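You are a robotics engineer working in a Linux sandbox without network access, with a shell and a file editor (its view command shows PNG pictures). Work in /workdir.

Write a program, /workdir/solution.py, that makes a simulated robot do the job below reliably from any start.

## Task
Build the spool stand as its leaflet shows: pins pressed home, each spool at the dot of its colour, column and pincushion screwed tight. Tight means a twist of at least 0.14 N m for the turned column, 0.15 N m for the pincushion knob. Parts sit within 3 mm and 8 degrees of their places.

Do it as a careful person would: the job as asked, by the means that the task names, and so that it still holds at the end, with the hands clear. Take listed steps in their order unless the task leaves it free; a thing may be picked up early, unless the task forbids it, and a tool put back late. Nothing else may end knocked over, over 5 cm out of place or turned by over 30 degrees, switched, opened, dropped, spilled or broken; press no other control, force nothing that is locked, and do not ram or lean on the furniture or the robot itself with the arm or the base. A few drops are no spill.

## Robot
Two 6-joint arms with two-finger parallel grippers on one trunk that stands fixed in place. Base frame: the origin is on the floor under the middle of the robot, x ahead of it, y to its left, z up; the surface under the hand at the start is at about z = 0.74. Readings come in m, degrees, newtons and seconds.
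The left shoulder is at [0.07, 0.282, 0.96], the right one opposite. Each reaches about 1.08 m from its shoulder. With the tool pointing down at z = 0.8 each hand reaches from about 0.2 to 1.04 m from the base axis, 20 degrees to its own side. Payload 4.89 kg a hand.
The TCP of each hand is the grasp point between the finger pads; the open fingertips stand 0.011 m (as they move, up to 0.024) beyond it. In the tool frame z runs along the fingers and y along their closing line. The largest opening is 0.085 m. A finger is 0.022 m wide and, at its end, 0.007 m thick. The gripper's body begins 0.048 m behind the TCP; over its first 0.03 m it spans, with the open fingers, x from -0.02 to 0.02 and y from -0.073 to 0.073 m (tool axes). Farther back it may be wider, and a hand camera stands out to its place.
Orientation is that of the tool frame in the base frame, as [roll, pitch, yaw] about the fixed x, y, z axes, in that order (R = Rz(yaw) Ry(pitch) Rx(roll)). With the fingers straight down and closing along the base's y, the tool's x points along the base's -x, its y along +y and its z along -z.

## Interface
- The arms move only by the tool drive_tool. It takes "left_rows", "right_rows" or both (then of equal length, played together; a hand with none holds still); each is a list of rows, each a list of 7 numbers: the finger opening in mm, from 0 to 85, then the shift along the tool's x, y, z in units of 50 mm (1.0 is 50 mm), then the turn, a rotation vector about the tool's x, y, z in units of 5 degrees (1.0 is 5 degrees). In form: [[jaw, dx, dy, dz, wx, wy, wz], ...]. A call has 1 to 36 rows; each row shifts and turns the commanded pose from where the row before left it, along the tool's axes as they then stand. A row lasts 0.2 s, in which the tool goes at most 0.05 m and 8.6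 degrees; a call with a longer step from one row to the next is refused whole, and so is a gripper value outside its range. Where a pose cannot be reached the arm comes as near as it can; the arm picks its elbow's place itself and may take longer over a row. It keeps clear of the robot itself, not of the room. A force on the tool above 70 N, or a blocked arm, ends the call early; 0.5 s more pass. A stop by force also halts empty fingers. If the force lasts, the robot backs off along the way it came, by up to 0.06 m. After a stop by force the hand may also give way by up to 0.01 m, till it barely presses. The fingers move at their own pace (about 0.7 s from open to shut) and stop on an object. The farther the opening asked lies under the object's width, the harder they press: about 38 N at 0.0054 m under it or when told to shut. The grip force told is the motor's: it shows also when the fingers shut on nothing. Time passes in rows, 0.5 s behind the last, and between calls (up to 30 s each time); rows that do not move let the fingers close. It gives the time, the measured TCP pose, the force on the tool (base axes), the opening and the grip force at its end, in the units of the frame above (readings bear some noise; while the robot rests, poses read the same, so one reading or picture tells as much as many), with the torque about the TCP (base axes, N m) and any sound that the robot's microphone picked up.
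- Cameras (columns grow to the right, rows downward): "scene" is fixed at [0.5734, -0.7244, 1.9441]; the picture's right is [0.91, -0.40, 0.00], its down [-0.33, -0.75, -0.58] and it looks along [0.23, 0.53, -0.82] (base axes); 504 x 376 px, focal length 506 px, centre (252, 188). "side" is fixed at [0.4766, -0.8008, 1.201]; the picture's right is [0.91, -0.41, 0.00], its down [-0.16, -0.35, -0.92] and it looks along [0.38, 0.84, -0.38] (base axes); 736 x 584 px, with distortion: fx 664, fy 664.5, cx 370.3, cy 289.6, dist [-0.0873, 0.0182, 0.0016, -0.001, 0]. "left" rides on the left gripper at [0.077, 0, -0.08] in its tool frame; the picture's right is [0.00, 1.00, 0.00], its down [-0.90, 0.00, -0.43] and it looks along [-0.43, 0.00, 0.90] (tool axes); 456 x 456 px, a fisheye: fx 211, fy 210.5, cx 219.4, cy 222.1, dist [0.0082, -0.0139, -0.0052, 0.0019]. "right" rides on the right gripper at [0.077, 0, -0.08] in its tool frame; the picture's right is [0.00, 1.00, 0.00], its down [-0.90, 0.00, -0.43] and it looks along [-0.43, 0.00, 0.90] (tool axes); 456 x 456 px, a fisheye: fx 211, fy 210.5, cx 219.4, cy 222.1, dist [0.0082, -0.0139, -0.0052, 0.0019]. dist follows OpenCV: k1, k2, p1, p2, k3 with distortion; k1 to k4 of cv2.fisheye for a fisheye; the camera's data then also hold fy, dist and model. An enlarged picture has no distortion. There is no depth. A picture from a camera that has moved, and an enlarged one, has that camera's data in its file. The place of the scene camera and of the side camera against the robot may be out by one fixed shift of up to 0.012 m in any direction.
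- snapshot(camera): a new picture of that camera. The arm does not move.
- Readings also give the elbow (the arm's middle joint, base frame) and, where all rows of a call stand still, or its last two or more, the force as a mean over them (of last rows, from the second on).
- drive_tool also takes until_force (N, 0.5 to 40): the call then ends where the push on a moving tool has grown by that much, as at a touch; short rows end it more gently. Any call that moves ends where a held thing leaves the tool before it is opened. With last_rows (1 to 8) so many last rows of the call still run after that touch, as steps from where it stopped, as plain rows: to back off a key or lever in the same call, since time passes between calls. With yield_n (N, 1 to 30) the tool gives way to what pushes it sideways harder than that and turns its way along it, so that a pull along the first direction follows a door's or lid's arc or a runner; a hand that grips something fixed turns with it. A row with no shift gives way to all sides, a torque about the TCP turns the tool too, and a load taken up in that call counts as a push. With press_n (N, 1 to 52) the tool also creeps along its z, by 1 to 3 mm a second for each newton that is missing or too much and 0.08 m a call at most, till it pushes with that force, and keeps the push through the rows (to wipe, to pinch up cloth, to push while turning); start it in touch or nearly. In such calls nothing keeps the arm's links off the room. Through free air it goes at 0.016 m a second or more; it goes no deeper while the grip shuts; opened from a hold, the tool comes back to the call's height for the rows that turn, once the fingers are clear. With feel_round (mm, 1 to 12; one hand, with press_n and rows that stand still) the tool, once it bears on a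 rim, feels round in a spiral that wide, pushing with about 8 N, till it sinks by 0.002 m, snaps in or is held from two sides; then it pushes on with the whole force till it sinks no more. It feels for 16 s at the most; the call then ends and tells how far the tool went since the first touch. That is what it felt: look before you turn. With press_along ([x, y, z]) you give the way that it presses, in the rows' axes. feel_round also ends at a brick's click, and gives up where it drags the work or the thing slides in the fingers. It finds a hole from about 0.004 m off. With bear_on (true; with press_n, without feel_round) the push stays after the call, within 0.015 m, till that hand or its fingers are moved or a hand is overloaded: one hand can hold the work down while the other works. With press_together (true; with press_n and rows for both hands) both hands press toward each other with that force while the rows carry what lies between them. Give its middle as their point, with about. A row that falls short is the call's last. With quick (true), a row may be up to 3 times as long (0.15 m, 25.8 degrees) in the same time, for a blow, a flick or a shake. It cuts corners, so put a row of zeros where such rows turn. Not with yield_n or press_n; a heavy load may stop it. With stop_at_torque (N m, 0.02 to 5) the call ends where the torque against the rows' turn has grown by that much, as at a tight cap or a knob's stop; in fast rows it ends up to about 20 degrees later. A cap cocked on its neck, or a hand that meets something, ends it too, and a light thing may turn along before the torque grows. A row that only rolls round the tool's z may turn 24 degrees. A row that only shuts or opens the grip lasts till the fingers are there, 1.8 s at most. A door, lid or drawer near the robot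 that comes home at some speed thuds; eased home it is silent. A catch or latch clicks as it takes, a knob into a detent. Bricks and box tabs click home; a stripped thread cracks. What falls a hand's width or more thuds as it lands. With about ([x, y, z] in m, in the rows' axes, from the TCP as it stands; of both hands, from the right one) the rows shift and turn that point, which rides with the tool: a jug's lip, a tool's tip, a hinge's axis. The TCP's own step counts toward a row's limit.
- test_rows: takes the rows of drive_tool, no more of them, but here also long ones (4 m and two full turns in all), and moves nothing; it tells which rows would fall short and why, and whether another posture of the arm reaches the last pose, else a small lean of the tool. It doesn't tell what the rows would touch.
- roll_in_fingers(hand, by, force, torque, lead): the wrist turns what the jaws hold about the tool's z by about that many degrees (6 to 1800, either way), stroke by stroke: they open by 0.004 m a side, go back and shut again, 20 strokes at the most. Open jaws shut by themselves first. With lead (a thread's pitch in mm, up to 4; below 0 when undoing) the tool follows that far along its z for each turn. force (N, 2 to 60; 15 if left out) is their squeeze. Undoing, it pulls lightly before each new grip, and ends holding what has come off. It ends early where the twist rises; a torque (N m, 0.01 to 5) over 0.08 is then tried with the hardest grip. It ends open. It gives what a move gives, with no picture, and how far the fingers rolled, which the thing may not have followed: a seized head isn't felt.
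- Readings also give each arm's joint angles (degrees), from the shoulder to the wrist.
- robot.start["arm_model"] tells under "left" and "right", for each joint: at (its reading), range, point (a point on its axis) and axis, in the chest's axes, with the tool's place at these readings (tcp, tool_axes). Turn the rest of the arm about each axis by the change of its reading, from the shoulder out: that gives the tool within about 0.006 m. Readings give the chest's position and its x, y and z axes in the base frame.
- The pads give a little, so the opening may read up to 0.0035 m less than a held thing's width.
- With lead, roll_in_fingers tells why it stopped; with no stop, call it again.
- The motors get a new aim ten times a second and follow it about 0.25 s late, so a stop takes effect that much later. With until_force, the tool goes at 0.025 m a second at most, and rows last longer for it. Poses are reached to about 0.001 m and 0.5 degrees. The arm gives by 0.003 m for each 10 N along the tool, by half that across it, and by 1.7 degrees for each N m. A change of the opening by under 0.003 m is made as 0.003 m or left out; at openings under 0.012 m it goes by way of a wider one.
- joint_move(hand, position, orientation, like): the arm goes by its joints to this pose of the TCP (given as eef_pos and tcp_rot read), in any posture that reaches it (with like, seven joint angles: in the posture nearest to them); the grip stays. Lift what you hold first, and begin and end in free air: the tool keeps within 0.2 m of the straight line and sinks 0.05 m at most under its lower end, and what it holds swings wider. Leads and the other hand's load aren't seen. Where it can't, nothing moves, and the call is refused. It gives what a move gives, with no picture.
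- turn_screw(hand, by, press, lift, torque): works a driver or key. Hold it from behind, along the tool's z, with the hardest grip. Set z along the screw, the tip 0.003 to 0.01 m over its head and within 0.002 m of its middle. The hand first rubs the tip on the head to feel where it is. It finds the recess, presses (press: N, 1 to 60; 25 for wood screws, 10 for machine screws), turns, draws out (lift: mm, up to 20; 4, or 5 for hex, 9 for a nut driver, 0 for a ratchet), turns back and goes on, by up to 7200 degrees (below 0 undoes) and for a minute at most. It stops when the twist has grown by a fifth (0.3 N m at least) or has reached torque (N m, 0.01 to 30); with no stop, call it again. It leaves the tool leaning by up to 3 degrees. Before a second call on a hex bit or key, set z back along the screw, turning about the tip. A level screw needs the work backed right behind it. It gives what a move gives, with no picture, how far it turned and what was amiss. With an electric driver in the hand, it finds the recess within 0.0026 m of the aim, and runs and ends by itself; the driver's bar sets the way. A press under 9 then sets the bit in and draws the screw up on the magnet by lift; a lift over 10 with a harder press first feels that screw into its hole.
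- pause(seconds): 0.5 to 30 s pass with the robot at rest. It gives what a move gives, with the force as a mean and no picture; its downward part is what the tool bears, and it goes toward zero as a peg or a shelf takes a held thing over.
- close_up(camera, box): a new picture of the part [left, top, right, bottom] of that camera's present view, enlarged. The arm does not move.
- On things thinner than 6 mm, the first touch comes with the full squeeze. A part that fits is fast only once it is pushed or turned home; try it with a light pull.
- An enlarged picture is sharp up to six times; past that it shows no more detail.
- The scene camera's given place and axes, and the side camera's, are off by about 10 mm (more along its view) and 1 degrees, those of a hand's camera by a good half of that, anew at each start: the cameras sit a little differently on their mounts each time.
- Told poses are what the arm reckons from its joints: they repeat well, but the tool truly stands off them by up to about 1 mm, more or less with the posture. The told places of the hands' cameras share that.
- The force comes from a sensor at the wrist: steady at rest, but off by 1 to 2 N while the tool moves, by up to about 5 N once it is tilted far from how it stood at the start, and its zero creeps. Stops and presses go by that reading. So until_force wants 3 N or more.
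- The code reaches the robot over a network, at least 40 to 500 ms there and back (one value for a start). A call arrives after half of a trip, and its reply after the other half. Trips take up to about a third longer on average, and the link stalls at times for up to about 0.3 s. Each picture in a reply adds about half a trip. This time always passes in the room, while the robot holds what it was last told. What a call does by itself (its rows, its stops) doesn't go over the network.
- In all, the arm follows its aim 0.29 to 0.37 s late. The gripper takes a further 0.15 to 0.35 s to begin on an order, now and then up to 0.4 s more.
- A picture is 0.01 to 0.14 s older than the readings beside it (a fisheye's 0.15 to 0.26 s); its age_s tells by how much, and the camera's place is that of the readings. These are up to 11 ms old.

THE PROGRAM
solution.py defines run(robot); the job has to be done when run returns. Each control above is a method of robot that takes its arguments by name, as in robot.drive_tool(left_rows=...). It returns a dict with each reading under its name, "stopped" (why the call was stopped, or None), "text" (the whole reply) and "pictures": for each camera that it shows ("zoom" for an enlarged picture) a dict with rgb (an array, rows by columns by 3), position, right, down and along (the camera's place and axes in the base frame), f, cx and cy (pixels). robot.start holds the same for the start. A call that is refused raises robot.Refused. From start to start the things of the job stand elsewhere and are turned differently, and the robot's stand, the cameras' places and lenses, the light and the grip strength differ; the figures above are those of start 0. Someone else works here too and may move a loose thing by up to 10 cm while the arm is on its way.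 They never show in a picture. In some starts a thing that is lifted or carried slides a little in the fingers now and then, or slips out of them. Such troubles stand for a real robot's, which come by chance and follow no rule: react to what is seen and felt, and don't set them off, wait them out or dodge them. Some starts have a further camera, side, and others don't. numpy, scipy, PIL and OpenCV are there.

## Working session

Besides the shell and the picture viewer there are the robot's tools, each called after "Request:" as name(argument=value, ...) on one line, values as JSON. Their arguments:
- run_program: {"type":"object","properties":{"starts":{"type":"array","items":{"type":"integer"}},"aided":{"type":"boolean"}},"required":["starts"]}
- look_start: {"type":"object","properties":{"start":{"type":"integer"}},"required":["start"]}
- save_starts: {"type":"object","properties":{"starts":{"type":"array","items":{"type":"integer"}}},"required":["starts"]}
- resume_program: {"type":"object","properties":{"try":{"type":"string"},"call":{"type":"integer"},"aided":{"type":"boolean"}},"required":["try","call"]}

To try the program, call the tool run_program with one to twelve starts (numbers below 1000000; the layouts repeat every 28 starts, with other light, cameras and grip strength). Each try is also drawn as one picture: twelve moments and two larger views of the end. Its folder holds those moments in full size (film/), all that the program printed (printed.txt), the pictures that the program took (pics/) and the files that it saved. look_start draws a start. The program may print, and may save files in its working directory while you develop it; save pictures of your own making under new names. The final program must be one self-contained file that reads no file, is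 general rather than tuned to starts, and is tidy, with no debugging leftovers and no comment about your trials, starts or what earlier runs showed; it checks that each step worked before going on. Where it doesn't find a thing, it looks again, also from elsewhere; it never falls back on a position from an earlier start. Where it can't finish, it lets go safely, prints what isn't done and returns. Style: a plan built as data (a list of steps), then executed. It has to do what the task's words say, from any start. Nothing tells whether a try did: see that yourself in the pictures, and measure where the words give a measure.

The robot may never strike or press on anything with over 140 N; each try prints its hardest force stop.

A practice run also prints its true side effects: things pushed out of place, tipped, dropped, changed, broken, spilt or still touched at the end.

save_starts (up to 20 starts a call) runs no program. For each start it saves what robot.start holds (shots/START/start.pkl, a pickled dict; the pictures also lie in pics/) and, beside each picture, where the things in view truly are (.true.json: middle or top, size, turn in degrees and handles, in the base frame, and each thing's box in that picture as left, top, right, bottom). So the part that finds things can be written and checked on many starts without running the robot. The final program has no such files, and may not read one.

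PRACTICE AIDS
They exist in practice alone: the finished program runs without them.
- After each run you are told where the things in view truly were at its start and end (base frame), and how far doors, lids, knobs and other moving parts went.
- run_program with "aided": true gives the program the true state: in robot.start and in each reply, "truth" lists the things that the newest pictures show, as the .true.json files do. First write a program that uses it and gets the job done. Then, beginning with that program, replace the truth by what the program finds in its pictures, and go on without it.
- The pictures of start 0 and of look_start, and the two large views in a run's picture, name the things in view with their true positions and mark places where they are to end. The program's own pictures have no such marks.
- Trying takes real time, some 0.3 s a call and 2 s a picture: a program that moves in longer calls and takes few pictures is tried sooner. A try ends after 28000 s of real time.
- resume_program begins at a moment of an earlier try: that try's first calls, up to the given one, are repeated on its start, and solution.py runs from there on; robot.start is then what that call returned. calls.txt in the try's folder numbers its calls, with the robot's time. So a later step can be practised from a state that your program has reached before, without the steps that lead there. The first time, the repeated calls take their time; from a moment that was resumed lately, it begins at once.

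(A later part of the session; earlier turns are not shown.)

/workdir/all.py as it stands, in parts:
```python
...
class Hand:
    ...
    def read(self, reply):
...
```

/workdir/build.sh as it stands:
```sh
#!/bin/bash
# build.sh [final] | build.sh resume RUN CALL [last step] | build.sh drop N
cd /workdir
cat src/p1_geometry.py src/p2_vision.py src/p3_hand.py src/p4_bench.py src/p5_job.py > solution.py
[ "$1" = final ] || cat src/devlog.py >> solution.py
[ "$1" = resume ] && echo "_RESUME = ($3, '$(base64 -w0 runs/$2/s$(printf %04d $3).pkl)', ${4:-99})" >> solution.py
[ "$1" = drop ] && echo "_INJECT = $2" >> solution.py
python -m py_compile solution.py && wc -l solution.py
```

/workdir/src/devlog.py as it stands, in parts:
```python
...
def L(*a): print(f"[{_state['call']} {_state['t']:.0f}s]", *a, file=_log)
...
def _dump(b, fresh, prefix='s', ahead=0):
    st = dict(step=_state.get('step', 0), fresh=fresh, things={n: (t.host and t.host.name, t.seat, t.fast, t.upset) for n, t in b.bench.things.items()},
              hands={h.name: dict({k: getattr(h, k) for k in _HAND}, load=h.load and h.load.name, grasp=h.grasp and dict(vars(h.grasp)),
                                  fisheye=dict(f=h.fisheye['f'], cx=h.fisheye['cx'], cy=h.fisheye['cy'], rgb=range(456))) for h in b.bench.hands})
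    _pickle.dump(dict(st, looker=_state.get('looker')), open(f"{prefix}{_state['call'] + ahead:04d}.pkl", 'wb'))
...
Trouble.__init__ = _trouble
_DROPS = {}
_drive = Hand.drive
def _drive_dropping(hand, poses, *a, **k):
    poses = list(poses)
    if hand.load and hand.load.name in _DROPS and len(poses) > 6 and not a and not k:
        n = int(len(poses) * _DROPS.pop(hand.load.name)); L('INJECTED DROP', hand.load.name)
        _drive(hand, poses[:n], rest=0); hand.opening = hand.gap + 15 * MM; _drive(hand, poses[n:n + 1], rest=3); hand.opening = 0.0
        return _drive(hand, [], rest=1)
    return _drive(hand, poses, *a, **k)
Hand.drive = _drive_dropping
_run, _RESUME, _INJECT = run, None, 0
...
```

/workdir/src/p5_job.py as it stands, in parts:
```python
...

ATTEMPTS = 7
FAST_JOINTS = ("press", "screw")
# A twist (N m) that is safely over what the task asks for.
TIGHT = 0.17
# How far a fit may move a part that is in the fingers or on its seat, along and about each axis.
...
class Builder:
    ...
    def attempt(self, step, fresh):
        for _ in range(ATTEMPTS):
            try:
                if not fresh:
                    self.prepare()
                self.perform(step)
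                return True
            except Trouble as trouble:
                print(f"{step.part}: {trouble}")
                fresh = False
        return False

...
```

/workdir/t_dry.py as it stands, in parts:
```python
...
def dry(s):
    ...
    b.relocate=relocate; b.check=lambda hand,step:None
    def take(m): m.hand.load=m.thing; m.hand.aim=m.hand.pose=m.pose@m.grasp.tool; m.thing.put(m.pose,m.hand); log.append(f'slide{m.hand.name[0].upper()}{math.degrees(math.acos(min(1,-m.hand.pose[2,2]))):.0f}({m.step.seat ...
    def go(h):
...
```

```bash
cd /workdir; W=170 ./lg 016_start401 480 610 | grep -E "take|release|TROUBLE|knob|fit base|fit deck" | cut -c1-150
```

```text
[482 1225s] fit base share 0.78 moved [0.7 1.2 0. ] turned [0. 0. 0.2] at [703.5 63. 752.3] truth-est [-1.5 -3. -0.8] yaw 130.0 est 40.1
[484 1256s] settle knob score 0.79 moved [2. 0.3 0.2] at [ 895.7 -266.8 759.4] truth-est [-0.7 -0.2 -0.4] tilt 154
[484 1256s] settle knob score 0.78 moved [ 6.4 -1.8 4.7] at [ 895.7 -267. 759. ] truth-est [-0.7 -0. 0. ] tilt 154
[484 1256s] settle knob score 0.78 moved [-1.8 -1.1 -1.2] at [ 895.8 -266.7 759.5] truth-est [-0.8 -0.3 -0.5] tilt 154
[484 1256s] settle knob score 0.72 moved [-1.5 -3.5 0.1] at [ 895.9 -269.9 760.1] truth-est [-0.9 2.9 -1.1] tilt 154
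[484 1256s] settle knob score 0.61 moved [-3.9 -0.5 -4.9] at [ 888.5 -267.8 766.3] truth-est [ 6.5 0.8 -7.3] tilt 154
[484 1256s] settle knob score 0.53 moved [0.3 1.7 0.5] at [ 898.5 -271.6 759.3] truth-est [-3.5 4.6 -0.3] tilt 154
[484 1256s] settle knob score 0.65 moved [1.6 0.1 7.8] at [ 897.7 -270.3 759.6] truth-est [-2.7 3.3 -0.6] tilt 154
[484 1256s] settle knob score 0.53 moved [-2.2 -1.6 0.5] at [ 898.6 -271.6 759.2] truth-est [-3.6 4.6 -0.2] tilt 154
[484 1256s] settle knob score 0.79 moved [ 4.8 -1.6 5. ] at [ 895.8 -266.7 759.5] truth-est [-0.8 -0.3 -0.5] tilt 154
[484 1256s] settle knob score 0.78 moved [-7.5 0.3 -1.2] at [ 895.8 -266.7 759.5] truth-est [-0.8 -0.3 -0.5] tilt 154
[484 1256s] recognise knob 1.00 [ 895.7 -266.8 759.4] tipped 154 truth-est [-0.7 -0.2 -0.4] tilt 154
[484 1256s] STEP knob
[484 1256s] take knob right slant 150 for stand [ 627.2 -172.5 763.7]
[486 1269s] settle knob score 0.64 moved [ 0.1 0.6 -0.5] at [ 895.6 -266.3 758.8] truth-est [-0.6 -0.7 0.2] tilt 154
[492 1286s] fit knob in hand share 0.62 moved [-0.7 -0.3 0. ] turned [-1. -0.2 0.6] at [ 610.9 -181.2 797.8] truth-est [1.1 1.2 1.2] tilt 92
[495 1294s] release knob at [ 627.2 -172.5 763.7]
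[497 1298s] take knob right slant 45 for stand [ 640. -180. 740.]
[499 1304s] settle knob score 0.77 moved [-1.5 -2.9 2.1] at [ 608.8 -182.6 762. ] truth-est [-0.8 -0.4 0. ] tilt 102
[506 1324s] fit knob in hand share 0.72 moved [-0.4 -0.5 0.2] turned [-0. 0. -0.] at [ 640.2 -181.3 793.6] truth-est [0.8 0.3 0.4]
[509 1331s] release knob at [ 640. -180. 740.]
[511 1335s] take knob right slant 0 for screw [703.5 62.3 906.1]
[513 1340s] settle knob score 0.61 moved [1.1 0.2 0.1] at [ 641.1 -179.8 758.8] truth-est [-0.1 0.8 0.2]
[519 1355s] fit knob in hand share 0.80 moved [-0.1 -0.4 0.2] turned [-0. -0.1 0. ] at [703.7 61.9 970. ] truth-est [-0.7 0.1 -0. ]
[520 1355s] fit deck share 0.77 moved [-1.3 -1.2 -0.3] turned [ 0. 0. -0.6] at [702.2 61.1 892.8] truth-est [-0.2 -0.1 -0.8] yaw 132.0 est 42.1
[530 1379s] fit deck share 0.67 moved [-0.1 0.9 -0.4] turned [ 0. 0. -0.4] at [702. 62. 892.4] truth-est [-0. 0. -0.4] yaw 132.0 est 41.7
[539 1404s] fit deck share 0.69 moved [ 0. 0.3 -0.3] turned [0. 0. 0.1] at [702.1 62.3 892.1] truth-est [-0.1 -0.3 -0.1] yaw 132.0 est 41.8
[549 1429s] fit deck share 0.70 moved [ 0.4 0.3 -0.2] turned [ 0. 0. -0.] at [702.5 62.6 891.9] truth-est [-0.5 -0.6 0.1] yaw 132.0 est 41.8
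[558 1452s] fit deck share 0.71 moved [-0.3 0.1 -0. ] turned [0. 0. 0.1] at [702.2 62.7 891.9] truth-est [-0.2 0.3 0.1] yaw 132.0 est 41.8
[567 1476s] fit deck share 0.72 moved [ 0.4 0.4 -0.1] turned [0. 0. 0.1] at [702.6 63.1 891.8] truth-est [ 0.4 -0.1 0.2] yaw 132.0 est 42.0
[576 1500s] fit deck share 0.74 moved [0.2 0.1 0. ] turned [ 0. 0. -0.2] at [702.8 63.3 891.8] truth-est [ 0.2 -0.3 0.2] yaw 132.0 est 41.7
[585 1527s] fit deck share 0.74 moved [ 0.2 0.5 -0.1] turned [0. 0. 0.1] at [703. 63.8 891.8] truth-est [-0. 0.2 0.2] yaw 132.0 est 41.9
[597 1561s] release knob at [703. 63.8 904.7]
[602 1568s] fit deck share 0.75 moved [0.4 0.2 0.2] turned [ 0. 0. -4.2] at [703.4 64. 892. ] truth-est [-0.4 -0. 0. ] yaw 128.0 est 37.6
[603 1568s] fit knob share 0.83 moved [ 0.2 -0.4 0. ] turned [-0.9 1.1 0. ] at [703.6 63.6 923.6] truth-est [-0.6 0.4 0.4]
```

```bash
cd /workdir; export OMP_NUM_THREADS=1; python - <<'EOF'
p='src/p5_job.py'; s=open(p).read()
s=s.replace('''ATTEMPTS = 7
''','''ATTEMPTS = 7
# A fit that fails in its sums counts as a failed attempt, too.
SETBACKS = (Trouble, ValueError, IndexError, cv2.error)
''')
s=s.replace("except Trouble as trouble:","except SETBACKS as trouble:")
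open(p,'w').write(s)
p='src/devlog.py'; s=open(p).read()
s=s.replace("_DROPS = {}\n","""_DROPS = {}
def _traced(name):
    f = getattr(Builder, name)
    def g(*a):
        try: return f(*a)
        except Trouble: raise
        except Exception: L('EXCEPTION', _tb.format_exc()); raise
    setattr(Builder, name, g)
_traced('perform'); _traced('prepare')
""")
s=s.replace("t.host and t.host.name, t.seat, t.fast, t.upset)","t.host and t.host.name, t.seat, t.fast, t.upset)")
open(p,'w').write(s)
EOF
./build.sh; (python t_mock.py 4 6:3 > tmp/c0.txt 2>&1; python t_dry.py 5 7 20 21 22 23 >> tmp/c0.txt 2>&1) & python t_dry.py 0 1 2 3 4 6 24 25 26 27 > tmp/c1.txt 2>&1; wait; cat tmp/c0.txt tmp/c1.txt | cut -c1-330; grep -c EXCEPTION tmp/mock/log.txt
```

```text
1948 solution.py
The spool stand is built.
4 sim 905 real 68
The spool stand is built.
6 sim 1028 real 70
5 19s colR30/-60->(0.61,-0.12) colR pinL-15/-15 pinL-15/-15 pinL pinL-15/-15 pinL-15/-15 redL-15/-15 yelL-15/-15 greR bluR pinR-15/-15 decL-30/-30 knoR bobR-15/-15 bobR thiR-15/-15
7 24s colL-38/60->(0.61,0.15) colL pinL pinL-15/-15 pinL-15/-15 pinL-15/-15 pinL-15/-15 redR-15/-15 yelR greR-15/-15 bluR-15/-15 pinR-15/-15 decL-15/-15 knoL-30/-30->(0.61,0.15) knoL bobL-15/-15 bobL-15/-15 thiR15/15
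Traceback (most recent call last):
  File "/workdir/t_dry.py", line 52, in <module>
    for s in [int(a) for a in sys.argv[1:]] or range(28): dry(s)
                                                          ~~~^^^
  File "/workdir/t_dry.py", line 48, in dry
    for step in S.PLAN: b.perform(step)
                        ~~~~~~~~~^^^^^^
  File "all.py", line 1536, in perform
    return self.slide(self.found(step.part))
           ~~~~~~~~~~^^^^^^^^^^^^^^^^^^^^^^^
  File "all.py", line 1566, in slide
    self.release(hand, level(base.pose, TABLE), None)
    ~~~~~~~~~~~~^^^^^^^^^^^^^^^^^^^^^^^^^^^^^^^^^^^^^
  File "all.py", line 1756, in release
    hand.set_opening(hand.grasp.release_for(thing.shape))
                     ^^^^^^^^^^^^^^^^^^^^^^
AttributeError: 'NoneType' object has no attribute 'release_for'
Traceback (most recent call last):
  File "/workdir/t_dry.py", line 52, in <module>
    for s in [int(a) for a in sys.argv[1:]] or range(28): dry(s)
                                                          ~~~^^^
  File "/workdir/t_dry.py", line 48, in dry
    for step in S.PLAN: b.perform(step)
                        ~~~~~~~~~^^^^^^
  File "all.py", line 1536, in perform
    return self.slide(self.found(step.part))
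           ~~~~~~~~~~^^^^^^^^^^^^^^^^^^^^^^^
  File "all.py", line 1566, in slide
    self.release(hand, level(base.pose, TABLE), None)
    ~~~~~~~~~~~~^^^^^^^^^^^^^^^^^^^^^^^^^^^^^^^^^^^^^
  File "all.py", line 1756, in release
    hand.set_opening(hand.grasp.release_for(thing.shape))
                     ^^^^^^^^^^^^^^^^^^^^^^
AttributeError: 'NoneType' object has no attribute 'release_for'
0
```

```bash
cd /workdir; export OMP_NUM_THREADS=1; sed -i 's/    def take(m): m.hand.load=m.thing;/    def take(m): m.hand.grasp=m.grasp; m.hand.load=m.thing;/' t_dry.py; timeout 570 python t_dry.py 0 1 2 3 4 6 8 9 10 11 12 13 14 > tmp/c0.txt 2>&1 & timeout 570 python t_dry.py 15 16 17 18 19 20 21 22 23 24 25 26 27 > tmp/c1.txt 2>&1; wait; cat tmp/c0.txt tmp/c1.txt | sed -E 's/(pin|red|yel|gre|blu|bob|thi)[LR](-?[0-9]+\/-?[0-9]+)? //g' | cut -c1-200
```

```text
0 25s knoR->(0.64,-0.12) slideL0(0.70,0.06) colL-30/60->(0.61,0.21) colL decL-15/-15 knoL thiR-15/-15
1 32s slideR0(0.73,-0.03) colL-50/45->(0.64,0.12) colL decL knoR-15/-15->(0.61,0.12) knoR thiR-15/-15
2 35s slideR0(0.74,0.00) colR-45/45->(0.61,-0.12) colR decL-15/-15 knoR-15/-15->(0.61,-0.12) knoR thiR15/15
3 26s yelR->(0.61,-0.18) slideR0(0.70,-0.06) colL38/-60->(0.76,0.18) colL decL knoL thiR-15/-15
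4 26s colR45/-45->(0.61,0.12) colR decL-15/-15 knoR-15/-15->(0.61,0.15) knoR thiR-15/-15
6 27s yelR->(0.61,0.15) slideR15(0.74,0.00) colL-45/45->(0.61,-0.09) colL decL knoR thiR-15/-15
8 23s colL-30/60->(0.64,-0.12) colL decL knoR thiR-15/-15
9 27s slideR0(0.70,0.06) colL-45/45->(0.61,0.21) colL redR-15/-15->(0.61,0.21) decL knoL thiR
10 30s colL15/15->(0.64,0.15 lying) colL-45/45->(0.61,0.15) colL decL knoR-30/-30->(0.61,-0.15) knoR thiR-30/-30->(0.64,0.12) thiR
11 24s yelR->(0.61,0.21) slideR15(0.74,0.00) colL-30/60->(0.61,-0.18) colL decL-15/-15 knoR thiR-15/-15
12 25s slideL0(0.65,0.12) colL-30/60->(0.67,-0.09) colL decL-15/-15 knoL thiR
13 33s knoR->(0.61,-0.24) slideR0(0.72,-0.02) colR-30/60->(0.61,0.06) colR decL knoL thiR
14 26s slideR0(0.72,0.03) colL-45/45->(0.61,0.15) colL decL knoL thiR-15/-15
15 27s slideR0(0.70,0.06) colL38/-60->(0.61,-0.15) colL decL-15/-15 knoL bobR-15/-15->(0.64,-0.12) thiR-15/-15
16 35s slideL0(0.74,0.00) colL-45/45->(0.61,0.15) colL bluR-15/-15->(0.61,0.12) decL-45/-45->(0.61,0.18) decL knoR thiR-15/-15
17 37s slideR0(0.74,0.00) colL-15/-15->(0.64,-0.15 lying) colL-45/45->(0.61,-0.15) colL decL knoR thiR
18 25s colL-30/60->(0.61,-0.09) colL decL-15/-15 knoR thiR
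19 29s slideR0(0.64,0.13) colL-30/60->(0.61,-0.18) colL decL15/15 knoR-15/-15->(0.70,-0.06) knoR thiR-15/-15
20 22s slideL0(0.64,0.13) colL decL-15/-15 knoL thiR
21 39s yelR->(0.61,-0.12) slideL0(0.74,0.00) colL->(0.79,0.15 lying) colL-30/60->(0.61,0.12) colL decL knoL-15/-15->(0.61,-0.12) knoL thiR-15/-15
22 39s slideR0(0.74,0.00) colL19/15->(0.64,0.18 lying) colL-45/45->(0.61,0.15) colL decL knoL-30/-30->(0.61,0.12) knoL bobR-15/-15->(0.61,-0.15) thiR-15/-15
23 35s yelR->(0.61,0.15) slideR15(0.73,0.01) colL38/30->(0.64,0.24 lying) colL-45/45->(0.61,-0.12) colL decL-45/-45->(0.61,0.18) decL knoR thiR-15/-15
24 35s colL-45/45->(0.61,0.15) colL decL knoR-30/-30->(0.61,0.15) knoR thiR-30/-30
25 34s colL15/15->(0.64,0.15 lying) colL-45/45->(0.61,0.12) colL decL knoR thiR
26 34s slideR15(0.74,0.00) colR-30/60->(0.61,-0.18) colR decL knoR-15/-15->(0.61,-0.18) knoR thiR-15/-15
27 34s slideR0(0.72,0.03) colL->(0.64,-0.18 lying) colL-45/45->(0.61,-0.15) colL decL-30/-30->(0.61,-0.15) decL knoR thiR-15/-15
```

```bash
cd /workdir; rm -rf src_v5; cp -r src src_v5; ./build.sh drop 2
```

```text
1949 solution.py
```

Request:
run_program(starts=[508,509,510,511,524,525,526,527,528,529,530,531], aided=true)

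```text
start 508: the program ran to its end; ended at 1297 s after 605 calls; force stops 0; side effects: none; picture: runs/017_start508/film.png
truly, at the start (base frame, m): spool stand base middle [0.681, -0.037, 0.758], turned -26.0 degrees; red quilting spool middle [0.781, -0.41, 0.765], turned -13.0 degrees; yellow quilting spool middle [0.659, -0.22, 0.765], turned 120.0 degrees; green quilting spool middle [0.761, -0.506, 0.765], turned 139.0 degrees; blue quilting spool middle [0.748, -0.211, 0.765], turned -39.0 degrees; pink quilting spool middle [0.695, -0.362, 0.765], turned -160.0 degrees; bobbin deck middle [1.014, 0.336, 0.753], turned -127.0 degrees; steel thimble middle [0.821, -0.117, 0.751], turned -55.0 degrees; full bobbin middle [0.804, -0.262, 0.746], turned -107.0 degrees; full bobbin middle [0.851, 0.003, 0.746], turned -49.0 degrees; turned column middle [0.935, 0.064, 0.756], turned -122.0 degrees; pincushion knob middle [0.911, -0.083, 0.759], turned -105.0 degrees; brass spool pin middle [0.79, 0.305, 0.781], turned 167.0 degrees; brass spool pin middle [0.781, 0.266, 0.781], turned 167.0 degrees; brass spool pin middle [0.772, 0.227, 0.781], turned 167.0 degrees; brass spool pin middle [0.764, 0.188, 0.781], turned 167.0 degrees
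truly, at the end (base frame, m): spool stand base middle [0.681, -0.038, 0.758], turned -27.0 degrees; red quilting spool middle [0.781, -0.41, 0.765], turned -13.0 degrees; yellow quilting spool middle [0.659, -0.22, 0.765], turned 120.0 degrees; green quilting spool middle [0.761, -0.506, 0.765], turned 139.0 degrees; blue quilting spool middle [0.748, -0.211, 0.765], turned -39.0 degrees; pink quilting spool middle [0.695, -0.362, 0.765], turned -160.0 degrees; bobbin deck middle [1.014, 0.336, 0.753], turned -127.0 degrees; steel thimble middle [0.821, -0.117, 0.751], turned -55.0 degrees; full bobbin middle [0.804, -0.262, 0.746], turned -107.0 degrees; full bobbin middle [0.851, 0.003, 0.746], turned -49.0 degrees; turned column middle [0.681, -0.038, 0.84], turned -157.0 degrees; pincushion knob middle [0.911, -0.083, 0.759], turned -105.0 degrees; brass spool pin middle [0.657, -0.087, 0.785], turned -88.0 degrees; brass spool pin middle [0.719, -0.077, 0.785], turned -15.0 degrees; brass spool pin middle [0.729, -0.014, 0.785], turned 117.0 degrees; brass spool pin middle [0.673, 0.015, 0.785], turned -156.0 degrees
pin 4: the pin 4 slipped out of the fingers
pin 5: the pin 5 slipped out of the fingers
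pin 5: the fingers missed the pin 5
pin 5: the fingers missed the pin 5
pin 5: the fingers missed the pin 5
pin 5: the fingers missed the pin 5
pin 5: the fingers missed the pin 5
pin 5: the fingers missed the pin 5
Not done: pin 5, red spool, yellow spool, green spool, blue spool, pink spool, deck, knob, bobbin 1, bobbin 2, thimble

start 509: the program ran to its end; ended at 1423 s after 593 calls; force stops 0; side effects: none; picture: runs/017_start509/film.png
truly, at the start (base frame, m): spool stand base middle [0.739, 0.009, 0.758], turned -77.0 degrees; red quilting spool middle [0.734, -0.202, 0.765], turned -172.0 degrees; yellow quilting spool middle [0.751, -0.139, 0.765], turned 86.0 degrees; green quilting spool middle [0.636, -0.322, 0.765], turned -14.0 degrees; blue quilting spool middle [0.885, -0.181, 0.765], turned 166.0 degrees; pink quilting spool middle [0.833, -0.29, 0.765], turned -133.0 degrees; bobbin deck middle [1.0, 0.173, 0.753], turned 169.0 degrees; steel thimble middle [0.821, -0.41, 0.751], turned -114.0 degrees; full bobbin middle [0.994, -0.26, 0.746], turned 94.0 degrees; full bobbin middle [0.868, -0.391, 0.746], turned -53.0 degrees; turned column middle [0.9, -0.064, 0.756], turned -102.0 degrees; pincushion knob middle [0.904, -0.307, 0.759], turned -5.0 degrees; brass spool pin middle [0.877, 0.318, 0.781], turned 142.0 degrees; brass spool pin middle [0.852, 0.286, 0.781], turned 142.0 degrees; brass spool pin middle [0.827, 0.255, 0.781], turned 142.0 degrees; brass spool pin middle [0.802, 0.224, 0.781], turned 142.0 degrees
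truly, at the end (base frame, m): spool stand base middle [0.735, 0.011, 0.758], turned -78.0 degrees; red quilting spool middle [0.682, 0.0, 0.789], turned -130.0 degrees; yellow quilting spool middle [0.73, -0.043, 0.789], turned 156.0 degrees; green quilting spool middle [0.784, -0.011, 0.789], turned -7.0 degrees; blue quilting spool middle [0.771, 0.052, 0.789], turned 90.0 degrees; pink quilting spool middle [0.708, 0.058, 0.789], turned 167.0 degrees; bobbin deck middle [0.735, 0.01, 0.892], turned -75.0 degrees; steel thimble middle [0.694, 0.0, 0.898], turned -84.0 degrees; full bobbin middle [0.766, -0.02, 0.893], turned -131.0 degrees; full bobbin middle [0.747, 0.052, 0.893], turned 21.0 degrees; turned column middle [0.735, 0.011, 0.84], turned 17.0 degrees; pincushion knob middle [0.735, 0.011, 0.924], turned -12.0 degrees; brass spool pin middle [0.682, 0.0, 0.785], turned 72.0 degrees; brass spool pin middle [0.73, -0.043, 0.785], turned 145.0 degrees; brass spool pin middle [0.785, -0.011, 0.785], turned 127.0 degrees; brass spool pin middle [0.771, 0.051, 0.785], turned -12.0 degrees
column: the column slipped out of the fingers
yellow spool: the fingers touched something beside the yellow spool
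blue spool: the blue spool slipped out of the fingers
The spool stand is built.

start 510: the program ran to its end; ended at 1472 s after 621 calls; force stops 0; side effects: none; picture: runs/017_start510/film.png
truly, at the start (base frame, m): spool stand base middle [0.88, -0.012, 0.758], turned -104.0 degrees; red quilting spool middle [0.891, -0.307, 0.765], turned -105.0 degrees; yellow quilting spool middle [0.712, 0.022, 0.765], turned -171.0 degrees; green quilting spool middle [0.712, -0.358, 0.765], turned -84.0 degrees; blue quilting spool middle [0.716, -0.141, 0.765], turned 178.0 degrees; pink quilting spool middle [0.744, -0.233, 0.765], turned -106.0 degrees; bobbin deck middle [0.869, 0.328, 0.753], turned -154.0 degrees; steel thimble middle [0.659, -0.167, 0.751], turned -115.0 degrees; full bobbin middle [0.809, -0.403, 0.746], turned -115.0 degrees; full bobbin middle [0.667, -0.26, 0.746], turned -160.0 degrees; turned column middle [1.026, 0.197, 0.756], turned -166.0 degrees; pincushion knob middle [0.897, -0.175, 0.759], turned -3.0 degrees; brass spool pin middle [0.726, 0.309, 0.781], turned 176.0 degrees; brass spool pin middle [0.723, 0.269, 0.781], turned 176.0 degrees; brass spool pin middle [0.721, 0.229, 0.781], turned 176.0 degrees; brass spool pin middle [0.718, 0.189, 0.781], turned 176.0 degrees
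truly, at the end (base frame, m): spool stand base middle [0.742, 0.0, 0.758], turned -104.0 degrees; red quilting spool middle [0.689, 0.013, 0.789], turned -89.0 degrees; yellow quilting spool middle [0.713, -0.046, 0.789], turned -143.0 degrees; green quilting spool middle [0.777, -0.041, 0.789], turned 45.0 degrees; blue quilting spool middle [0.792, 0.021, 0.789], turned 156.0 degrees; pink quilting spool middle [0.738, 0.054, 0.789], turned 169.0 degrees; bobbin deck middle [0.742, 0.0, 0.892], turned -101.0 degrees; steel thimble middle [0.7, 0.008, 0.898], turned -140.0 degrees; full bobbin middle [0.77, 0.033, 0.893], turned -50.0 degrees; full bobbin middle [0.756, -0.04, 0.893], turned 119.0 degrees; turned column middle [0.742, 0.0, 0.84], turned 9.0 degrees; pincushion knob middle [0.742, 0.0, 0.924], turned -103.0 degrees; brass spool pin middle [0.738, 0.055, 0.785], turned 124.0 degrees; brass spool pin middle [0.792, 0.021, 0.785], turned -8.0 degrees; brass spool pin middle [0.777, -0.041, 0.785], turned -140.0 degrees; brass spool pin middle [0.713, -0.045, 0.785], turned 148.0 degrees
green spool: the fingers missed the green spool
knob: the knob slipped out of the fingers
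bobbin 1: the bobbin 1 slipped out of the fingers
The spool stand is built.

start 511: the program ran to its end; ended at 1369 s after 641 calls; force stops 0; side effects: none; picture: runs/017_start511/film.png
truly, at the start (base frame, m): spool stand base middle [0.711, 0.001, 0.758], turned 57.0 degrees; red quilting spool middle [0.861, -0.286, 0.765], turned -60.0 degrees; yellow quilting spool middle [0.785, -0.202, 0.765], turned 70.0 degrees; green quilting spool middle [0.826, -0.365, 0.765], turned 20.0 degrees; blue quilting spool middle [0.927, -0.197, 0.765], turned 124.0 degrees; pink quilting spool middle [0.662, -0.174, 0.765], turned 169.0 degrees; bobbin deck middle [0.968, 0.326, 0.753], turned 10.0 degrees; steel thimble middle [0.793, -0.269, 0.751], turned 142.0 degrees; full bobbin middle [0.601, -0.186, 0.746], turned -171.0 degrees; full bobbin middle [0.615, -0.311, 0.746], turned 100.0 degrees; turned column middle [0.913, 0.195, 0.756], turned 24.0 degrees; pincushion knob middle [0.951, -0.024, 0.759], turned -38.0 degrees; brass spool pin middle [0.715, 0.313, 0.781], turned -158.0 degrees; brass spool pin middle [0.731, 0.276, 0.781], turned -158.0 degrees; brass spool pin middle [0.746, 0.239, 0.781], turned -158.0 degrees; brass spool pin middle [0.761, 0.202, 0.781], turned -158.0 degrees
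truly, at the end (base frame, m): spool stand base middle [0.712, -0.002, 0.758], turned 57.0 degrees; red quilting spool middle [0.757, -0.032, 0.789], turned 57.0 degrees; yellow quilting spool middle [0.754, 0.032, 0.789], turned 79.0 degrees; green quilting spool middle [0.692, 0.049, 0.789], turned -20.0 degrees; blue quilting spool middle [0.658, -0.005, 0.789], turned 142.0 degrees; pink quilting spool middle [0.698, -0.055, 0.789], turned -136.0 degrees; bobbin deck middle [0.712, -0.002, 0.892], turned 59.0 degrees; steel thimble middle [0.749, -0.024, 0.898], turned 111.0 degrees; full bobbin middle [0.713, 0.041, 0.893], turned -70.0 degrees; full bobbin middle [0.674, -0.023, 0.893], turned 129.0 degrees; turned column middle [0.712, -0.002, 0.84], turned -28.0 degrees; pincushion knob middle [0.712, -0.002, 0.924], turned -25.0 degrees; brass spool pin middle [0.698, -0.054, 0.785], turned -122.0 degrees; brass spool pin middle [0.658, -0.005, 0.785], turned -117.0 degrees; brass spool pin middle [0.693, 0.049, 0.785], turned -130.0 degrees; brass spool pin middle [0.754, 0.032, 0.785], turned 158.0 degrees
pin 5: the pin 5 slipped out of the fingers
pin 5: the pin 5 is not where it was
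pin 5: the pin 5 cannot be taken and set down
pin 5: the pin 5 cannot be taken and set down
pink spool: the pink spool slipped out of the fingers
bobbin 1: the fingers missed the bobbin 1
The spool stand is built.

start 524: the program ran to its end; ended at 1282 s after 525 calls; force stops 0; side effects: none; picture: runs/017_start524/film.png
truly, at the start (base frame, m): spool stand base middle [0.811, 0.177, 0.758], turned 8.0 degrees; red quilting spool middle [0.753, -0.065, 0.765], turned 147.0 degrees; yellow quilting spool middle [0.88, -0.009, 0.765], turned -71.0 degrees; green quilting spool middle [0.811, -0.193, 0.765], turned 150.0 degrees; blue quilting spool middle [0.74, 0.037, 0.765], turned 165.0 degrees; pink quilting spool middle [0.916, -0.153, 0.765], turned -125.0 degrees; bobbin deck middle [1.018, 0.359, 0.753], turned -115.0 degrees; steel thimble middle [0.864, -0.211, 0.751], turned -105.0 degrees; full bobbin middle [0.862, -0.075, 0.746], turned -156.0 degrees; full bobbin middle [0.955, 0.037, 0.746], turned 25.0 degrees; turned column middle [0.869, 0.306, 0.816], turned 176.0 degrees; pincushion knob middle [0.674, -0.155, 0.759], turned 120.0 degrees; brass spool pin middle [0.802, 0.476, 0.781], turned -176.0 degrees; brass spool pin middle [0.805, 0.436, 0.781], turned -176.0 degrees; brass spool pin middle [0.808, 0.396, 0.781], turned -176.0 degrees; brass spool pin middle [0.81, 0.356, 0.781], turned -176.0 degrees
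truly, at the end (base frame, m): spool stand base middle [0.642, 0.123, 0.758], turned 7.0 degrees; red quilting spool middle [0.648, 0.069, 0.789], turned -116.0 degrees; yellow quilting spool middle [0.695, 0.113, 0.789], turned 143.0 degrees; green quilting spool middle [0.668, 0.17, 0.789], turned 94.0 degrees; blue quilting spool middle [0.605, 0.162, 0.789], turned 162.0 degrees; pink quilting spool middle [0.593, 0.1, 0.789], turned -115.0 degrees; bobbin deck middle [0.642, 0.123, 0.892], turned 9.0 degrees; steel thimble middle [0.649, 0.079, 0.898], turned -6.0 degrees; full bobbin middle [0.676, 0.15, 0.893], turned 94.0 degrees; full bobbin middle [0.602, 0.139, 0.893], turned 13.0 degrees; turned column middle [0.642, 0.123, 0.84], turned 156.0 degrees; pincushion knob middle [0.642, 0.123, 0.924], turned 101.0 degrees; brass spool pin middle [0.593, 0.1, 0.785], turned 160.0 degrees; brass spool pin middle [0.605, 0.163, 0.785], turned 103.0 degrees; brass spool pin middle [0.668, 0.17, 0.785], turned 30.0 degrees; brass spool pin middle [0.695, 0.113, 0.785], turned -41.0 degrees
column: the column slipped out of the fingers
bobbin 2: the bobbin 2 slipped out of the fingers
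The spool stand is built.

start 525: the program ran to its end; ended at 1521 s after 701 calls; force stops 0; side effects: none; picture: runs/017_start525/film.png
truly, at the start (base frame, m): spool stand base middle [0.85, 0.029, 0.758], turned -85.0 degrees; red quilting spool middle [0.693, -0.195, 0.765], turned -138.0 degrees; yellow quilting spool middle [0.686, 0.001, 0.765], turned 167.0 degrees; green quilting spool middle [0.727, -0.331, 0.765], turned 141.0 degrees; blue quilting spool middle [0.891, -0.159, 0.765], turned -17.0 degrees; pink quilting spool middle [0.832, -0.224, 0.765], turned -57.0 degrees; bobbin deck middle [0.902, 0.345, 0.753], turned -114.0 degrees; steel thimble middle [0.634, 0.038, 0.751], turned -42.0 degrees; full bobbin middle [0.82, -0.138, 0.746], turned -82.0 degrees; full bobbin middle [0.754, -0.117, 0.746], turned -159.0 degrees; turned column middle [0.848, 0.165, 0.756], turned 0.0 degrees; pincushion knob middle [0.99, 0.127, 0.759], turned -12.0 degrees; brass spool pin middle [0.703, 0.369, 0.781], turned 157.0 degrees; brass spool pin middle [0.688, 0.332, 0.781], turned 157.0 degrees; brass spool pin middle [0.673, 0.295, 0.781], turned 157.0 degrees; brass spool pin middle [0.657, 0.258, 0.781], turned 157.0 degrees
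truly, at the end (base frame, m): spool stand base middle [0.736, -0.007, 0.758], turned -80.0 degrees; red quilting spool middle [0.683, -0.017, 0.789], turned -92.0 degrees; yellow quilting spool middle [0.729, -0.061, 0.789], turned -141.0 degrees; green quilting spool middle [0.785, -0.031, 0.789], turned -65.0 degrees; blue quilting spool middle [0.773, 0.031, 0.789], turned -15.0 degrees; pink quilting spool middle [0.71, 0.04, 0.789], turned -118.0 degrees; bobbin deck middle [0.736, -0.008, 0.892], turned -22.0 degrees; steel thimble middle [0.699, -0.027, 0.898], turned 1.0 degrees; full bobbin middle [0.77, -0.035, 0.893], turned -120.0 degrees; full bobbin middle [0.736, 0.036, 0.893], turned 51.0 degrees; turned column middle [0.736, -0.007, 0.84], turned -11.0 degrees; pincushion knob middle [0.736, -0.007, 0.924], turned -32.0 degrees; brass spool pin middle [0.683, -0.017, 0.785], turned 70.0 degrees; brass spool pin middle [0.729, -0.061, 0.785], turned 142.0 degrees; brass spool pin middle [0.785, -0.031, 0.785], turned 124.0 degrees; brass spool pin middle [0.774, 0.032, 0.785], turned 163.0 degrees
pin 4: the pin 4 slipped out of the fingers
pin 4: the fingers missed the pin 4
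red spool: the red spool slipped out of the fingers
bobbin 2: the deck is not where it was
The spool stand is built.

start 526: the program ran to its end; ended at 1723 s after 815 calls; force stops 0; side effects: none; picture: runs/017_start526/film.png
truly, at the start (base frame, m): spool stand base middle [0.796, 0.052, 0.758], turned -1.0 degrees; red quilting spool middle [0.936, -0.316, 0.765], turned 45.0 degrees; yellow quilting spool middle [0.754, -0.117, 0.765], turned -68.0 degrees; green quilting spool middle [0.822, -0.242, 0.765], turned -173.0 degrees; blue quilting spool middle [0.861, -0.094, 0.765], turned 44.0 degrees; pink quilting spool middle [0.705, -0.191, 0.765], turned -20.0 degrees; bobbin deck middle [0.939, 0.332, 0.753], turned 97.0 degrees; steel thimble middle [0.777, -0.172, 0.751], turned -167.0 degrees; full bobbin middle [1.017, -0.249, 0.746], turned 49.0 degrees; full bobbin middle [0.9, -0.242, 0.746], turned 21.0 degrees; turned column middle [1.025, 0.176, 0.756], turned -50.0 degrees; pincushion knob middle [0.957, 0.02, 0.759], turned 135.0 degrees; brass spool pin middle [0.729, 0.391, 0.781], turned -159.0 degrees; brass spool pin middle [0.743, 0.353, 0.781], turned -159.0 degrees; brass spool pin middle [0.757, 0.316, 0.781], turned -159.0 degrees; brass spool pin middle [0.771, 0.278, 0.781], turned -159.0 degrees
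truly, at the end (base frame, m): spool stand base middle [0.74, 0.0, 0.758], turned 1.0 degrees; red quilting spool middle [0.741, -0.054, 0.789], turned 105.0 degrees; yellow quilting spool middle [0.776, -0.171, 0.768], turned -134.0 degrees; green quilting spool middle [0.822, -0.242, 0.765], turned -173.0 degrees; blue quilting spool middle [0.861, -0.094, 0.765], turned 44.0 degrees; pink quilting spool middle [0.705, -0.191, 0.765], turned -20.0 degrees; bobbin deck middle [0.939, 0.332, 0.753], turned 97.0 degrees; steel thimble middle [0.776, -0.196, 0.751], turned -143.0 degrees; full bobbin middle [1.017, -0.249, 0.746], turned 49.0 degrees; full bobbin middle [0.9, -0.242, 0.746], turned 21.0 degrees; turned column middle [0.74, 0.0, 0.84], turned -15.0 degrees; pincushion knob middle [0.957, 0.02, 0.759], turned 135.0 degrees; brass spool pin middle [0.689, -0.017, 0.785], turned -177.0 degrees; brass spool pin middle [0.708, 0.044, 0.785], turned -127.0 degrees; brass spool pin middle [0.771, 0.045, 0.785], turned 174.0 degrees; brass spool pin middle [0.792, -0.016, 0.785], turned -166.0 degrees
pin 4: the pin 4 slipped out of the fingers
yellow spool: the yellow spool slipped out of the fingers
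yellow spool: the fingers missed the yellow spool
yellow spool: the fingers missed the yellow spool
yellow spool: the fingers missed the yellow spool
yellow spool: the fingers missed the yellow spool
yellow spool: the fingers missed the yellow spool
yellow spool: the fingers missed the yellow spool
Not done: yellow spool, green spool, blue spool, pink spool, deck, knob, bobbin 1, bobbin 2, thimble

start 527: the program ran to its end; ended at 832 s after 400 calls; force stops 0; side effects: none; picture: runs/017_start527/film.png
truly, at the start (base frame, m): spool stand base middle [0.878, 0.049, 0.758], turned -69.0 degrees; red quilting spool middle [0.935, -0.234, 0.765], turned -75.0 degrees; yellow quilting spool middle [0.713, 0.019, 0.765], turned 66.0 degrees; green quilting spool middle [0.74, -0.332, 0.765], turned 131.0 degrees; blue quilting spool middle [0.9, -0.159, 0.765], turned -32.0 degrees; pink quilting spool middle [0.988, -0.104, 0.765], turned -153.0 degrees; bobbin deck middle [1.108, 0.347, 0.753], turned 180.0 degrees; steel thimble middle [0.717, -0.102, 0.751], turned -99.0 degrees; full bobbin middle [0.821, -0.42, 0.746], turned 133.0 degrees; full bobbin middle [0.725, -0.151, 0.746], turned -159.0 degrees; turned column middle [1.091, 0.157, 0.756], turned -37.0 degrees; pincushion knob middle [0.842, -0.283, 0.759], turned -81.0 degrees; brass spool pin middle [0.922, 0.384, 0.781], turned 175.0 degrees; brass spool pin middle [0.919, 0.344, 0.781], turned 175.0 degrees; brass spool pin middle [0.916, 0.304, 0.781], turned 175.0 degrees; brass spool pin middle [0.912, 0.264, 0.781], turned 175.0 degrees
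truly, at the end (base frame, m): spool stand base middle [0.731, 0.008, 0.758], turned -70.0 degrees; red quilting spool middle [1.131, -0.105, 0.756], turned 14.0 degrees; yellow quilting spool middle [0.648, 0.108, 0.765], turned 64.0 degrees; green quilting spool middle [0.74, -0.332, 0.765], turned 131.0 degrees; blue quilting spool middle [0.9, -0.159, 0.765], turned -32.0 degrees; pink quilting spool middle [0.988, -0.104, 0.765], turned -153.0 degrees; bobbin deck middle [1.108, 0.347, 0.753], turned 180.0 degrees; steel thimble middle [0.717, -0.102, 0.751], turned -99.0 degrees; full bobbin middle [0.821, -0.42, 0.746], turned 133.0 degrees; full bobbin middle [0.725, -0.151, 0.746], turned -159.0 degrees; turned column middle [0.731, 0.008, 0.84], turned 51.0 degrees; pincushion knob middle [0.84, -0.289, 0.759], turned -82.0 degrees; brass spool pin middle [0.68, -0.011, 0.785], turned -129.0 degrees; brass spool pin middle [0.733, -0.046, 0.785], turned -58.0 degrees; brass spool pin middle [0.783, -0.006, 0.785], turned 74.0 degrees; brass spool pin middle [0.761, 0.053, 0.785], turned 146.0 degrees
base: the yellow spool slipped out of the fingers
red spool: the red spool slipped out of the fingers
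red spool: the red spool cannot be taken and set down
red spool: the red spool cannot be taken and set down
red spool: the red spool cannot be taken and set down
red spool: the red spool cannot be taken and set down
red spool: the red spool cannot be taken and set down
red spool: the red spool cannot be taken and set down
Not done: red spool, yellow spool, green spool, blue spool, pink spool, deck, knob, bobbin 1, bobbin 2, thimble

start 528: the program ran to its end; ended at 1472 s after 708 calls; force stops 0; side effects: none; picture: runs/017_start528/film.png
truly, at the start (base frame, m): spool stand base middle [0.717, 0.0, 0.758], turned 34.0 degrees; red quilting spool middle [0.923, -0.337, 0.765], turned 164.0 degrees; yellow quilting spool middle [0.879, -0.11, 0.765], turned 170.0 degrees; green quilting spool middle [0.867, -0.376, 0.765], turned 160.0 degrees; blue quilting spool middle [0.825, -0.168, 0.765], turned 169.0 degrees; pink quilting spool middle [0.784, -0.299, 0.765], turned -87.0 degrees; bobbin deck middle [0.968, 0.339, 0.753], turned -161.0 degrees; steel thimble middle [0.926, 0.038, 0.751], turned -92.0 degrees; full bobbin middle [0.624, -0.298, 0.746], turned -94.0 degrees; full bobbin middle [0.642, -0.186, 0.746], turned 82.0 degrees; turned column middle [0.918, 0.172, 0.756], turned 121.0 degrees; pincushion knob middle [1.057, -0.423, 0.759], turned 92.0 degrees; brass spool pin middle [0.778, 0.331, 0.781], turned 167.0 degrees; brass spool pin middle [0.769, 0.292, 0.781], turned 167.0 degrees; brass spool pin middle [0.76, 0.253, 0.781], turned 167.0 degrees; brass spool pin middle [0.752, 0.214, 0.781], turned 167.0 degrees
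truly, at the end (base frame, m): spool stand base middle [0.718, 0.001, 0.758], turned 35.0 degrees; red quilting spool middle [0.749, -0.043, 0.789], turned -100.0 degrees; yellow quilting spool middle [0.77, 0.017, 0.789], turned -158.0 degrees; green quilting spool middle [0.718, 0.055, 0.789], turned 99.0 degrees; blue quilting spool middle [0.666, 0.019, 0.789], turned 166.0 degrees; pink quilting spool middle [0.685, -0.042, 0.789], turned 40.0 degrees; bobbin deck middle [0.718, 0.001, 0.892], turned 38.0 degrees; steel thimble middle [0.745, -0.033, 0.898], turned -39.0 degrees; full bobbin middle [0.675, -0.006, 0.893], turned -141.0 degrees; full bobbin middle [0.735, 0.041, 0.893], turned 135.0 degrees; turned column middle [0.718, 0.001, 0.84], turned -26.0 degrees; pincushion knob middle [0.718, 0.001, 0.924], turned 83.0 degrees; brass spool pin middle [0.749, -0.043, 0.785], turned -175.0 degrees; brass spool pin middle [0.77, 0.017, 0.785], turned 107.0 degrees; brass spool pin middle [0.719, 0.055, 0.785], turned -33.0 degrees; brass spool pin middle [0.667, 0.019, 0.785], turned -161.0 degrees
pin 3: the pin 3 slipped out of the fingers
pin 4: the pin 4 slipped out of the fingers
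pin 4: the pin 4 is not where it was
pink spool: the pink spool slipped out of the fingers
bobbin 2: the bobbin 2 slipped out of the fingers
The spool stand is built.

start 529: the program ran to its end; ended at 1346 s after 617 calls; force stops 0; side effects: none; picture: runs/017_start529/film.png
truly, at the start (base frame, m): spool stand base middle [0.737, -0.005, 0.758], turned 137.0 degrees; red quilting spool middle [0.738, -0.309, 0.765], turned 37.0 degrees; yellow quilting spool middle [0.711, -0.176, 0.765], turned 153.0 degrees; green quilting spool middle [0.802, -0.463, 0.765], turned 89.0 degrees; blue quilting spool middle [0.794, -0.177, 0.765], turned -138.0 degrees; pink quilting spool middle [0.805, -0.249, 0.765], turned -55.0 degrees; bobbin deck middle [0.889, 0.341, 0.753], turned 4.0 degrees; steel thimble middle [0.827, -0.333, 0.751], turned 179.0 degrees; full bobbin middle [0.99, -0.404, 0.746], turned 70.0 degrees; full bobbin middle [0.976, -0.093, 0.746], turned 79.0 degrees; turned column middle [0.975, 0.183, 0.756], turned 3.0 degrees; pincushion knob middle [0.89, -0.438, 0.759], turned 94.0 degrees; brass spool pin middle [0.774, 0.352, 0.781], turned 160.0 degrees; brass spool pin middle [0.76, 0.315, 0.781], turned 160.0 degrees; brass spool pin middle [0.746, 0.277, 0.781], turned 160.0 degrees; brass spool pin middle [0.732, 0.24, 0.781], turned 160.0 degrees
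truly, at the end (base frame, m): spool stand base middle [0.737, -0.006, 0.758], turned 144.0 degrees; red quilting spool middle [0.769, 0.039, 0.789], turned 106.0 degrees; yellow quilting spool middle [0.705, 0.038, 0.789], turned 115.0 degrees; green quilting spool middle [0.686, -0.023, 0.789], turned 137.0 degrees; blue quilting spool middle [0.738, -0.06, 0.789], turned -62.0 degrees; pink quilting spool middle [0.789, -0.022, 0.789], turned 107.0 degrees; bobbin deck middle [0.738, -0.006, 0.892], turned 174.0 degrees; steel thimble middle [0.764, 0.028, 0.898], turned -127.0 degrees; full bobbin middle [0.695, -0.002, 0.893], turned 66.0 degrees; full bobbin middle [0.757, -0.044, 0.893], turned 177.0 degrees; turned column middle [0.737, -0.006, 0.84], turned -11.0 degrees; pincushion knob middle [0.737, -0.006, 0.924], turned 96.0 degrees; brass spool pin middle [0.769, 0.038, 0.785], turned -6.0 degrees; brass spool pin middle [0.706, 0.038, 0.785], turned 66.0 degrees; brass spool pin middle [0.686, -0.022, 0.785], turned 84.0 degrees; brass spool pin middle [0.737, -0.06, 0.785], turned 150.0 degrees
pin 5: the pin 5 slipped out of the fingers
pin 5: the pin 5 slipped out of the fingers
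red spool: the red spool is not where it was
knob: the knob slipped out of the fingers
The spool stand is built.

start 530: the program ran to its end; ended at 1461 s after 634 calls; force stops 0; side effects: none; picture: runs/017_start530/film.png
truly, at the start (base frame, m): spool stand base middle [0.875, 0.023, 0.758], turned -134.0 degrees; red quilting spool middle [0.848, -0.256, 0.765], turned 8.0 degrees; yellow quilting spool middle [0.723, -0.176, 0.765], turned -164.0 degrees; green quilting spool middle [0.716, -0.325, 0.765], turned -96.0 degrees; blue quilting spool middle [0.867, -0.131, 0.765], turned -174.0 degrees; pink quilting spool middle [0.747, -0.241, 0.765], turned 129.0 degrees; bobbin deck middle [0.777, 0.367, 0.753], turned -100.0 degrees; steel thimble middle [0.66, -0.097, 0.751], turned 50.0 degrees; full bobbin middle [0.944, -0.179, 0.746], turned -78.0 degrees; full bobbin middle [0.684, -0.419, 0.746], turned -169.0 degrees; turned column middle [0.859, 0.199, 0.756], turned -132.0 degrees; pincushion knob middle [0.994, -0.349, 0.759], turned 65.0 degrees; brass spool pin middle [0.707, 0.233, 0.781], turned 148.0 degrees; brass spool pin middle [0.686, 0.199, 0.781], turned 148.0 degrees; brass spool pin middle [0.664, 0.166, 0.781], turned 148.0 degrees; brass spool pin middle [0.643, 0.132, 0.781], turned 148.0 degrees
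truly, at the end (base frame, m): spool stand base middle [0.743, -0.001, 0.758], turned -133.0 degrees; red quilting spool middle [0.703, 0.036, 0.789], turned -5.0 degrees; yellow quilting spool middle [0.695, -0.027, 0.789], turned -151.0 degrees; green quilting spool middle [0.753, -0.055, 0.789], turned 4.0 degrees; blue quilting spool middle [0.797, -0.008, 0.789], turned -167.0 degrees; pink quilting spool middle [0.766, 0.047, 0.789], turned 163.0 degrees; bobbin deck middle [0.743, -0.002, 0.892], turned -133.0 degrees; steel thimble middle [0.711, 0.027, 0.898], turned -8.0 degrees; full bobbin middle [0.784, 0.011, 0.893], turned -61.0 degrees; full bobbin middle [0.734, -0.044, 0.893], turned -76.0 degrees; turned column middle [0.743, -0.001, 0.84], turned 2.0 degrees; pincushion knob middle [0.743, -0.001, 0.924], turned 63.0 degrees; brass spool pin middle [0.703, 0.036, 0.785], turned 76.0 degrees; brass spool pin middle [0.695, -0.027, 0.785], turned -140.0 degrees; brass spool pin middle [0.753, -0.054, 0.785], turned 160.0 degrees; brass spool pin middle [0.796, -0.008, 0.785], turned -128.0 degrees
pin 2: the pin 2 slipped out of the fingers
pin 2: the pin 2 is not where it was
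pin 2: the pin 2 is not where it was
deck: the deck slipped out of the fingers
The spool stand is built.

start 531: the program ran to its end; ended at 1401 s after 603 calls; force stops 0; side effects: none; picture: runs/017_start531/film.png
truly, at the start (base frame, m): spool stand base middle [0.759, 0.045, 0.758], turned -5.0 degrees; red quilting spool middle [0.951, -0.165, 0.765], turned 156.0 degrees; yellow quilting spool middle [0.799, -0.12, 0.765], turned -154.0 degrees; green quilting spool middle [0.721, -0.276, 0.765], turned -96.0 degrees; blue quilting spool middle [0.938, -0.229, 0.765], turned -109.0 degrees; pink quilting spool middle [0.797, -0.262, 0.765], turned -44.0 degrees; bobbin deck middle [1.05, 0.147, 0.753], turned 176.0 degrees; steel thimble middle [0.849, -0.121, 0.751], turned -128.0 degrees; full bobbin middle [0.981, 0.023, 0.746], turned -28.0 degrees; full bobbin middle [0.882, -0.256, 0.746], turned 84.0 degrees; turned column middle [0.928, 0.155, 0.756], turned -32.0 degrees; pincushion knob middle [0.916, -0.334, 0.759], turned 179.0 degrees; brass spool pin middle [0.761, 0.393, 0.781], turned -169.0 degrees; brass spool pin middle [0.768, 0.354, 0.781], turned -169.0 degrees; brass spool pin middle [0.776, 0.315, 0.781], turned -169.0 degrees; brass spool pin middle [0.784, 0.276, 0.781], turned -169.0 degrees
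truly, at the end (base frame, m): spool stand base middle [0.72, 0.03, 0.758], turned -5.0 degrees; red quilting spool middle [0.715, -0.024, 0.789], turned -164.0 degrees; yellow quilting spool middle [0.77, 0.009, 0.789], turned -12.0 degrees; green quilting spool middle [0.756, 0.071, 0.789], turned -77.0 degrees; blue quilting spool middle [0.692, 0.077, 0.789], turned -138.0 degrees; pink quilting spool middle [0.666, 0.018, 0.789], turned -40.0 degrees; bobbin deck middle [0.719, 0.03, 0.892], turned -6.0 degrees; steel thimble middle [0.716, -0.013, 0.898], turned -59.0 degrees; full bobbin middle [0.759, 0.048, 0.893], turned -124.0 degrees; full bobbin middle [0.684, 0.055, 0.893], turned 48.0 degrees; turned column middle [0.72, 0.03, 0.84], turned -8.0 degrees; pincushion knob middle [0.72, 0.03, 0.924], turned 66.0 degrees; brass spool pin middle [0.667, 0.018, 0.785], turned 163.0 degrees; brass spool pin middle [0.692, 0.077, 0.785], turned 90.0 degrees; brass spool pin middle [0.756, 0.071, 0.785], turned 19.0 degrees; brass spool pin middle [0.769, 0.009, 0.785], turned -53.0 degrees
column: the column is not where it was
pink spool: the pink spool slipped out of the fingers
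knob: the knob slipped out of the fingers
The spool stand is built.
```

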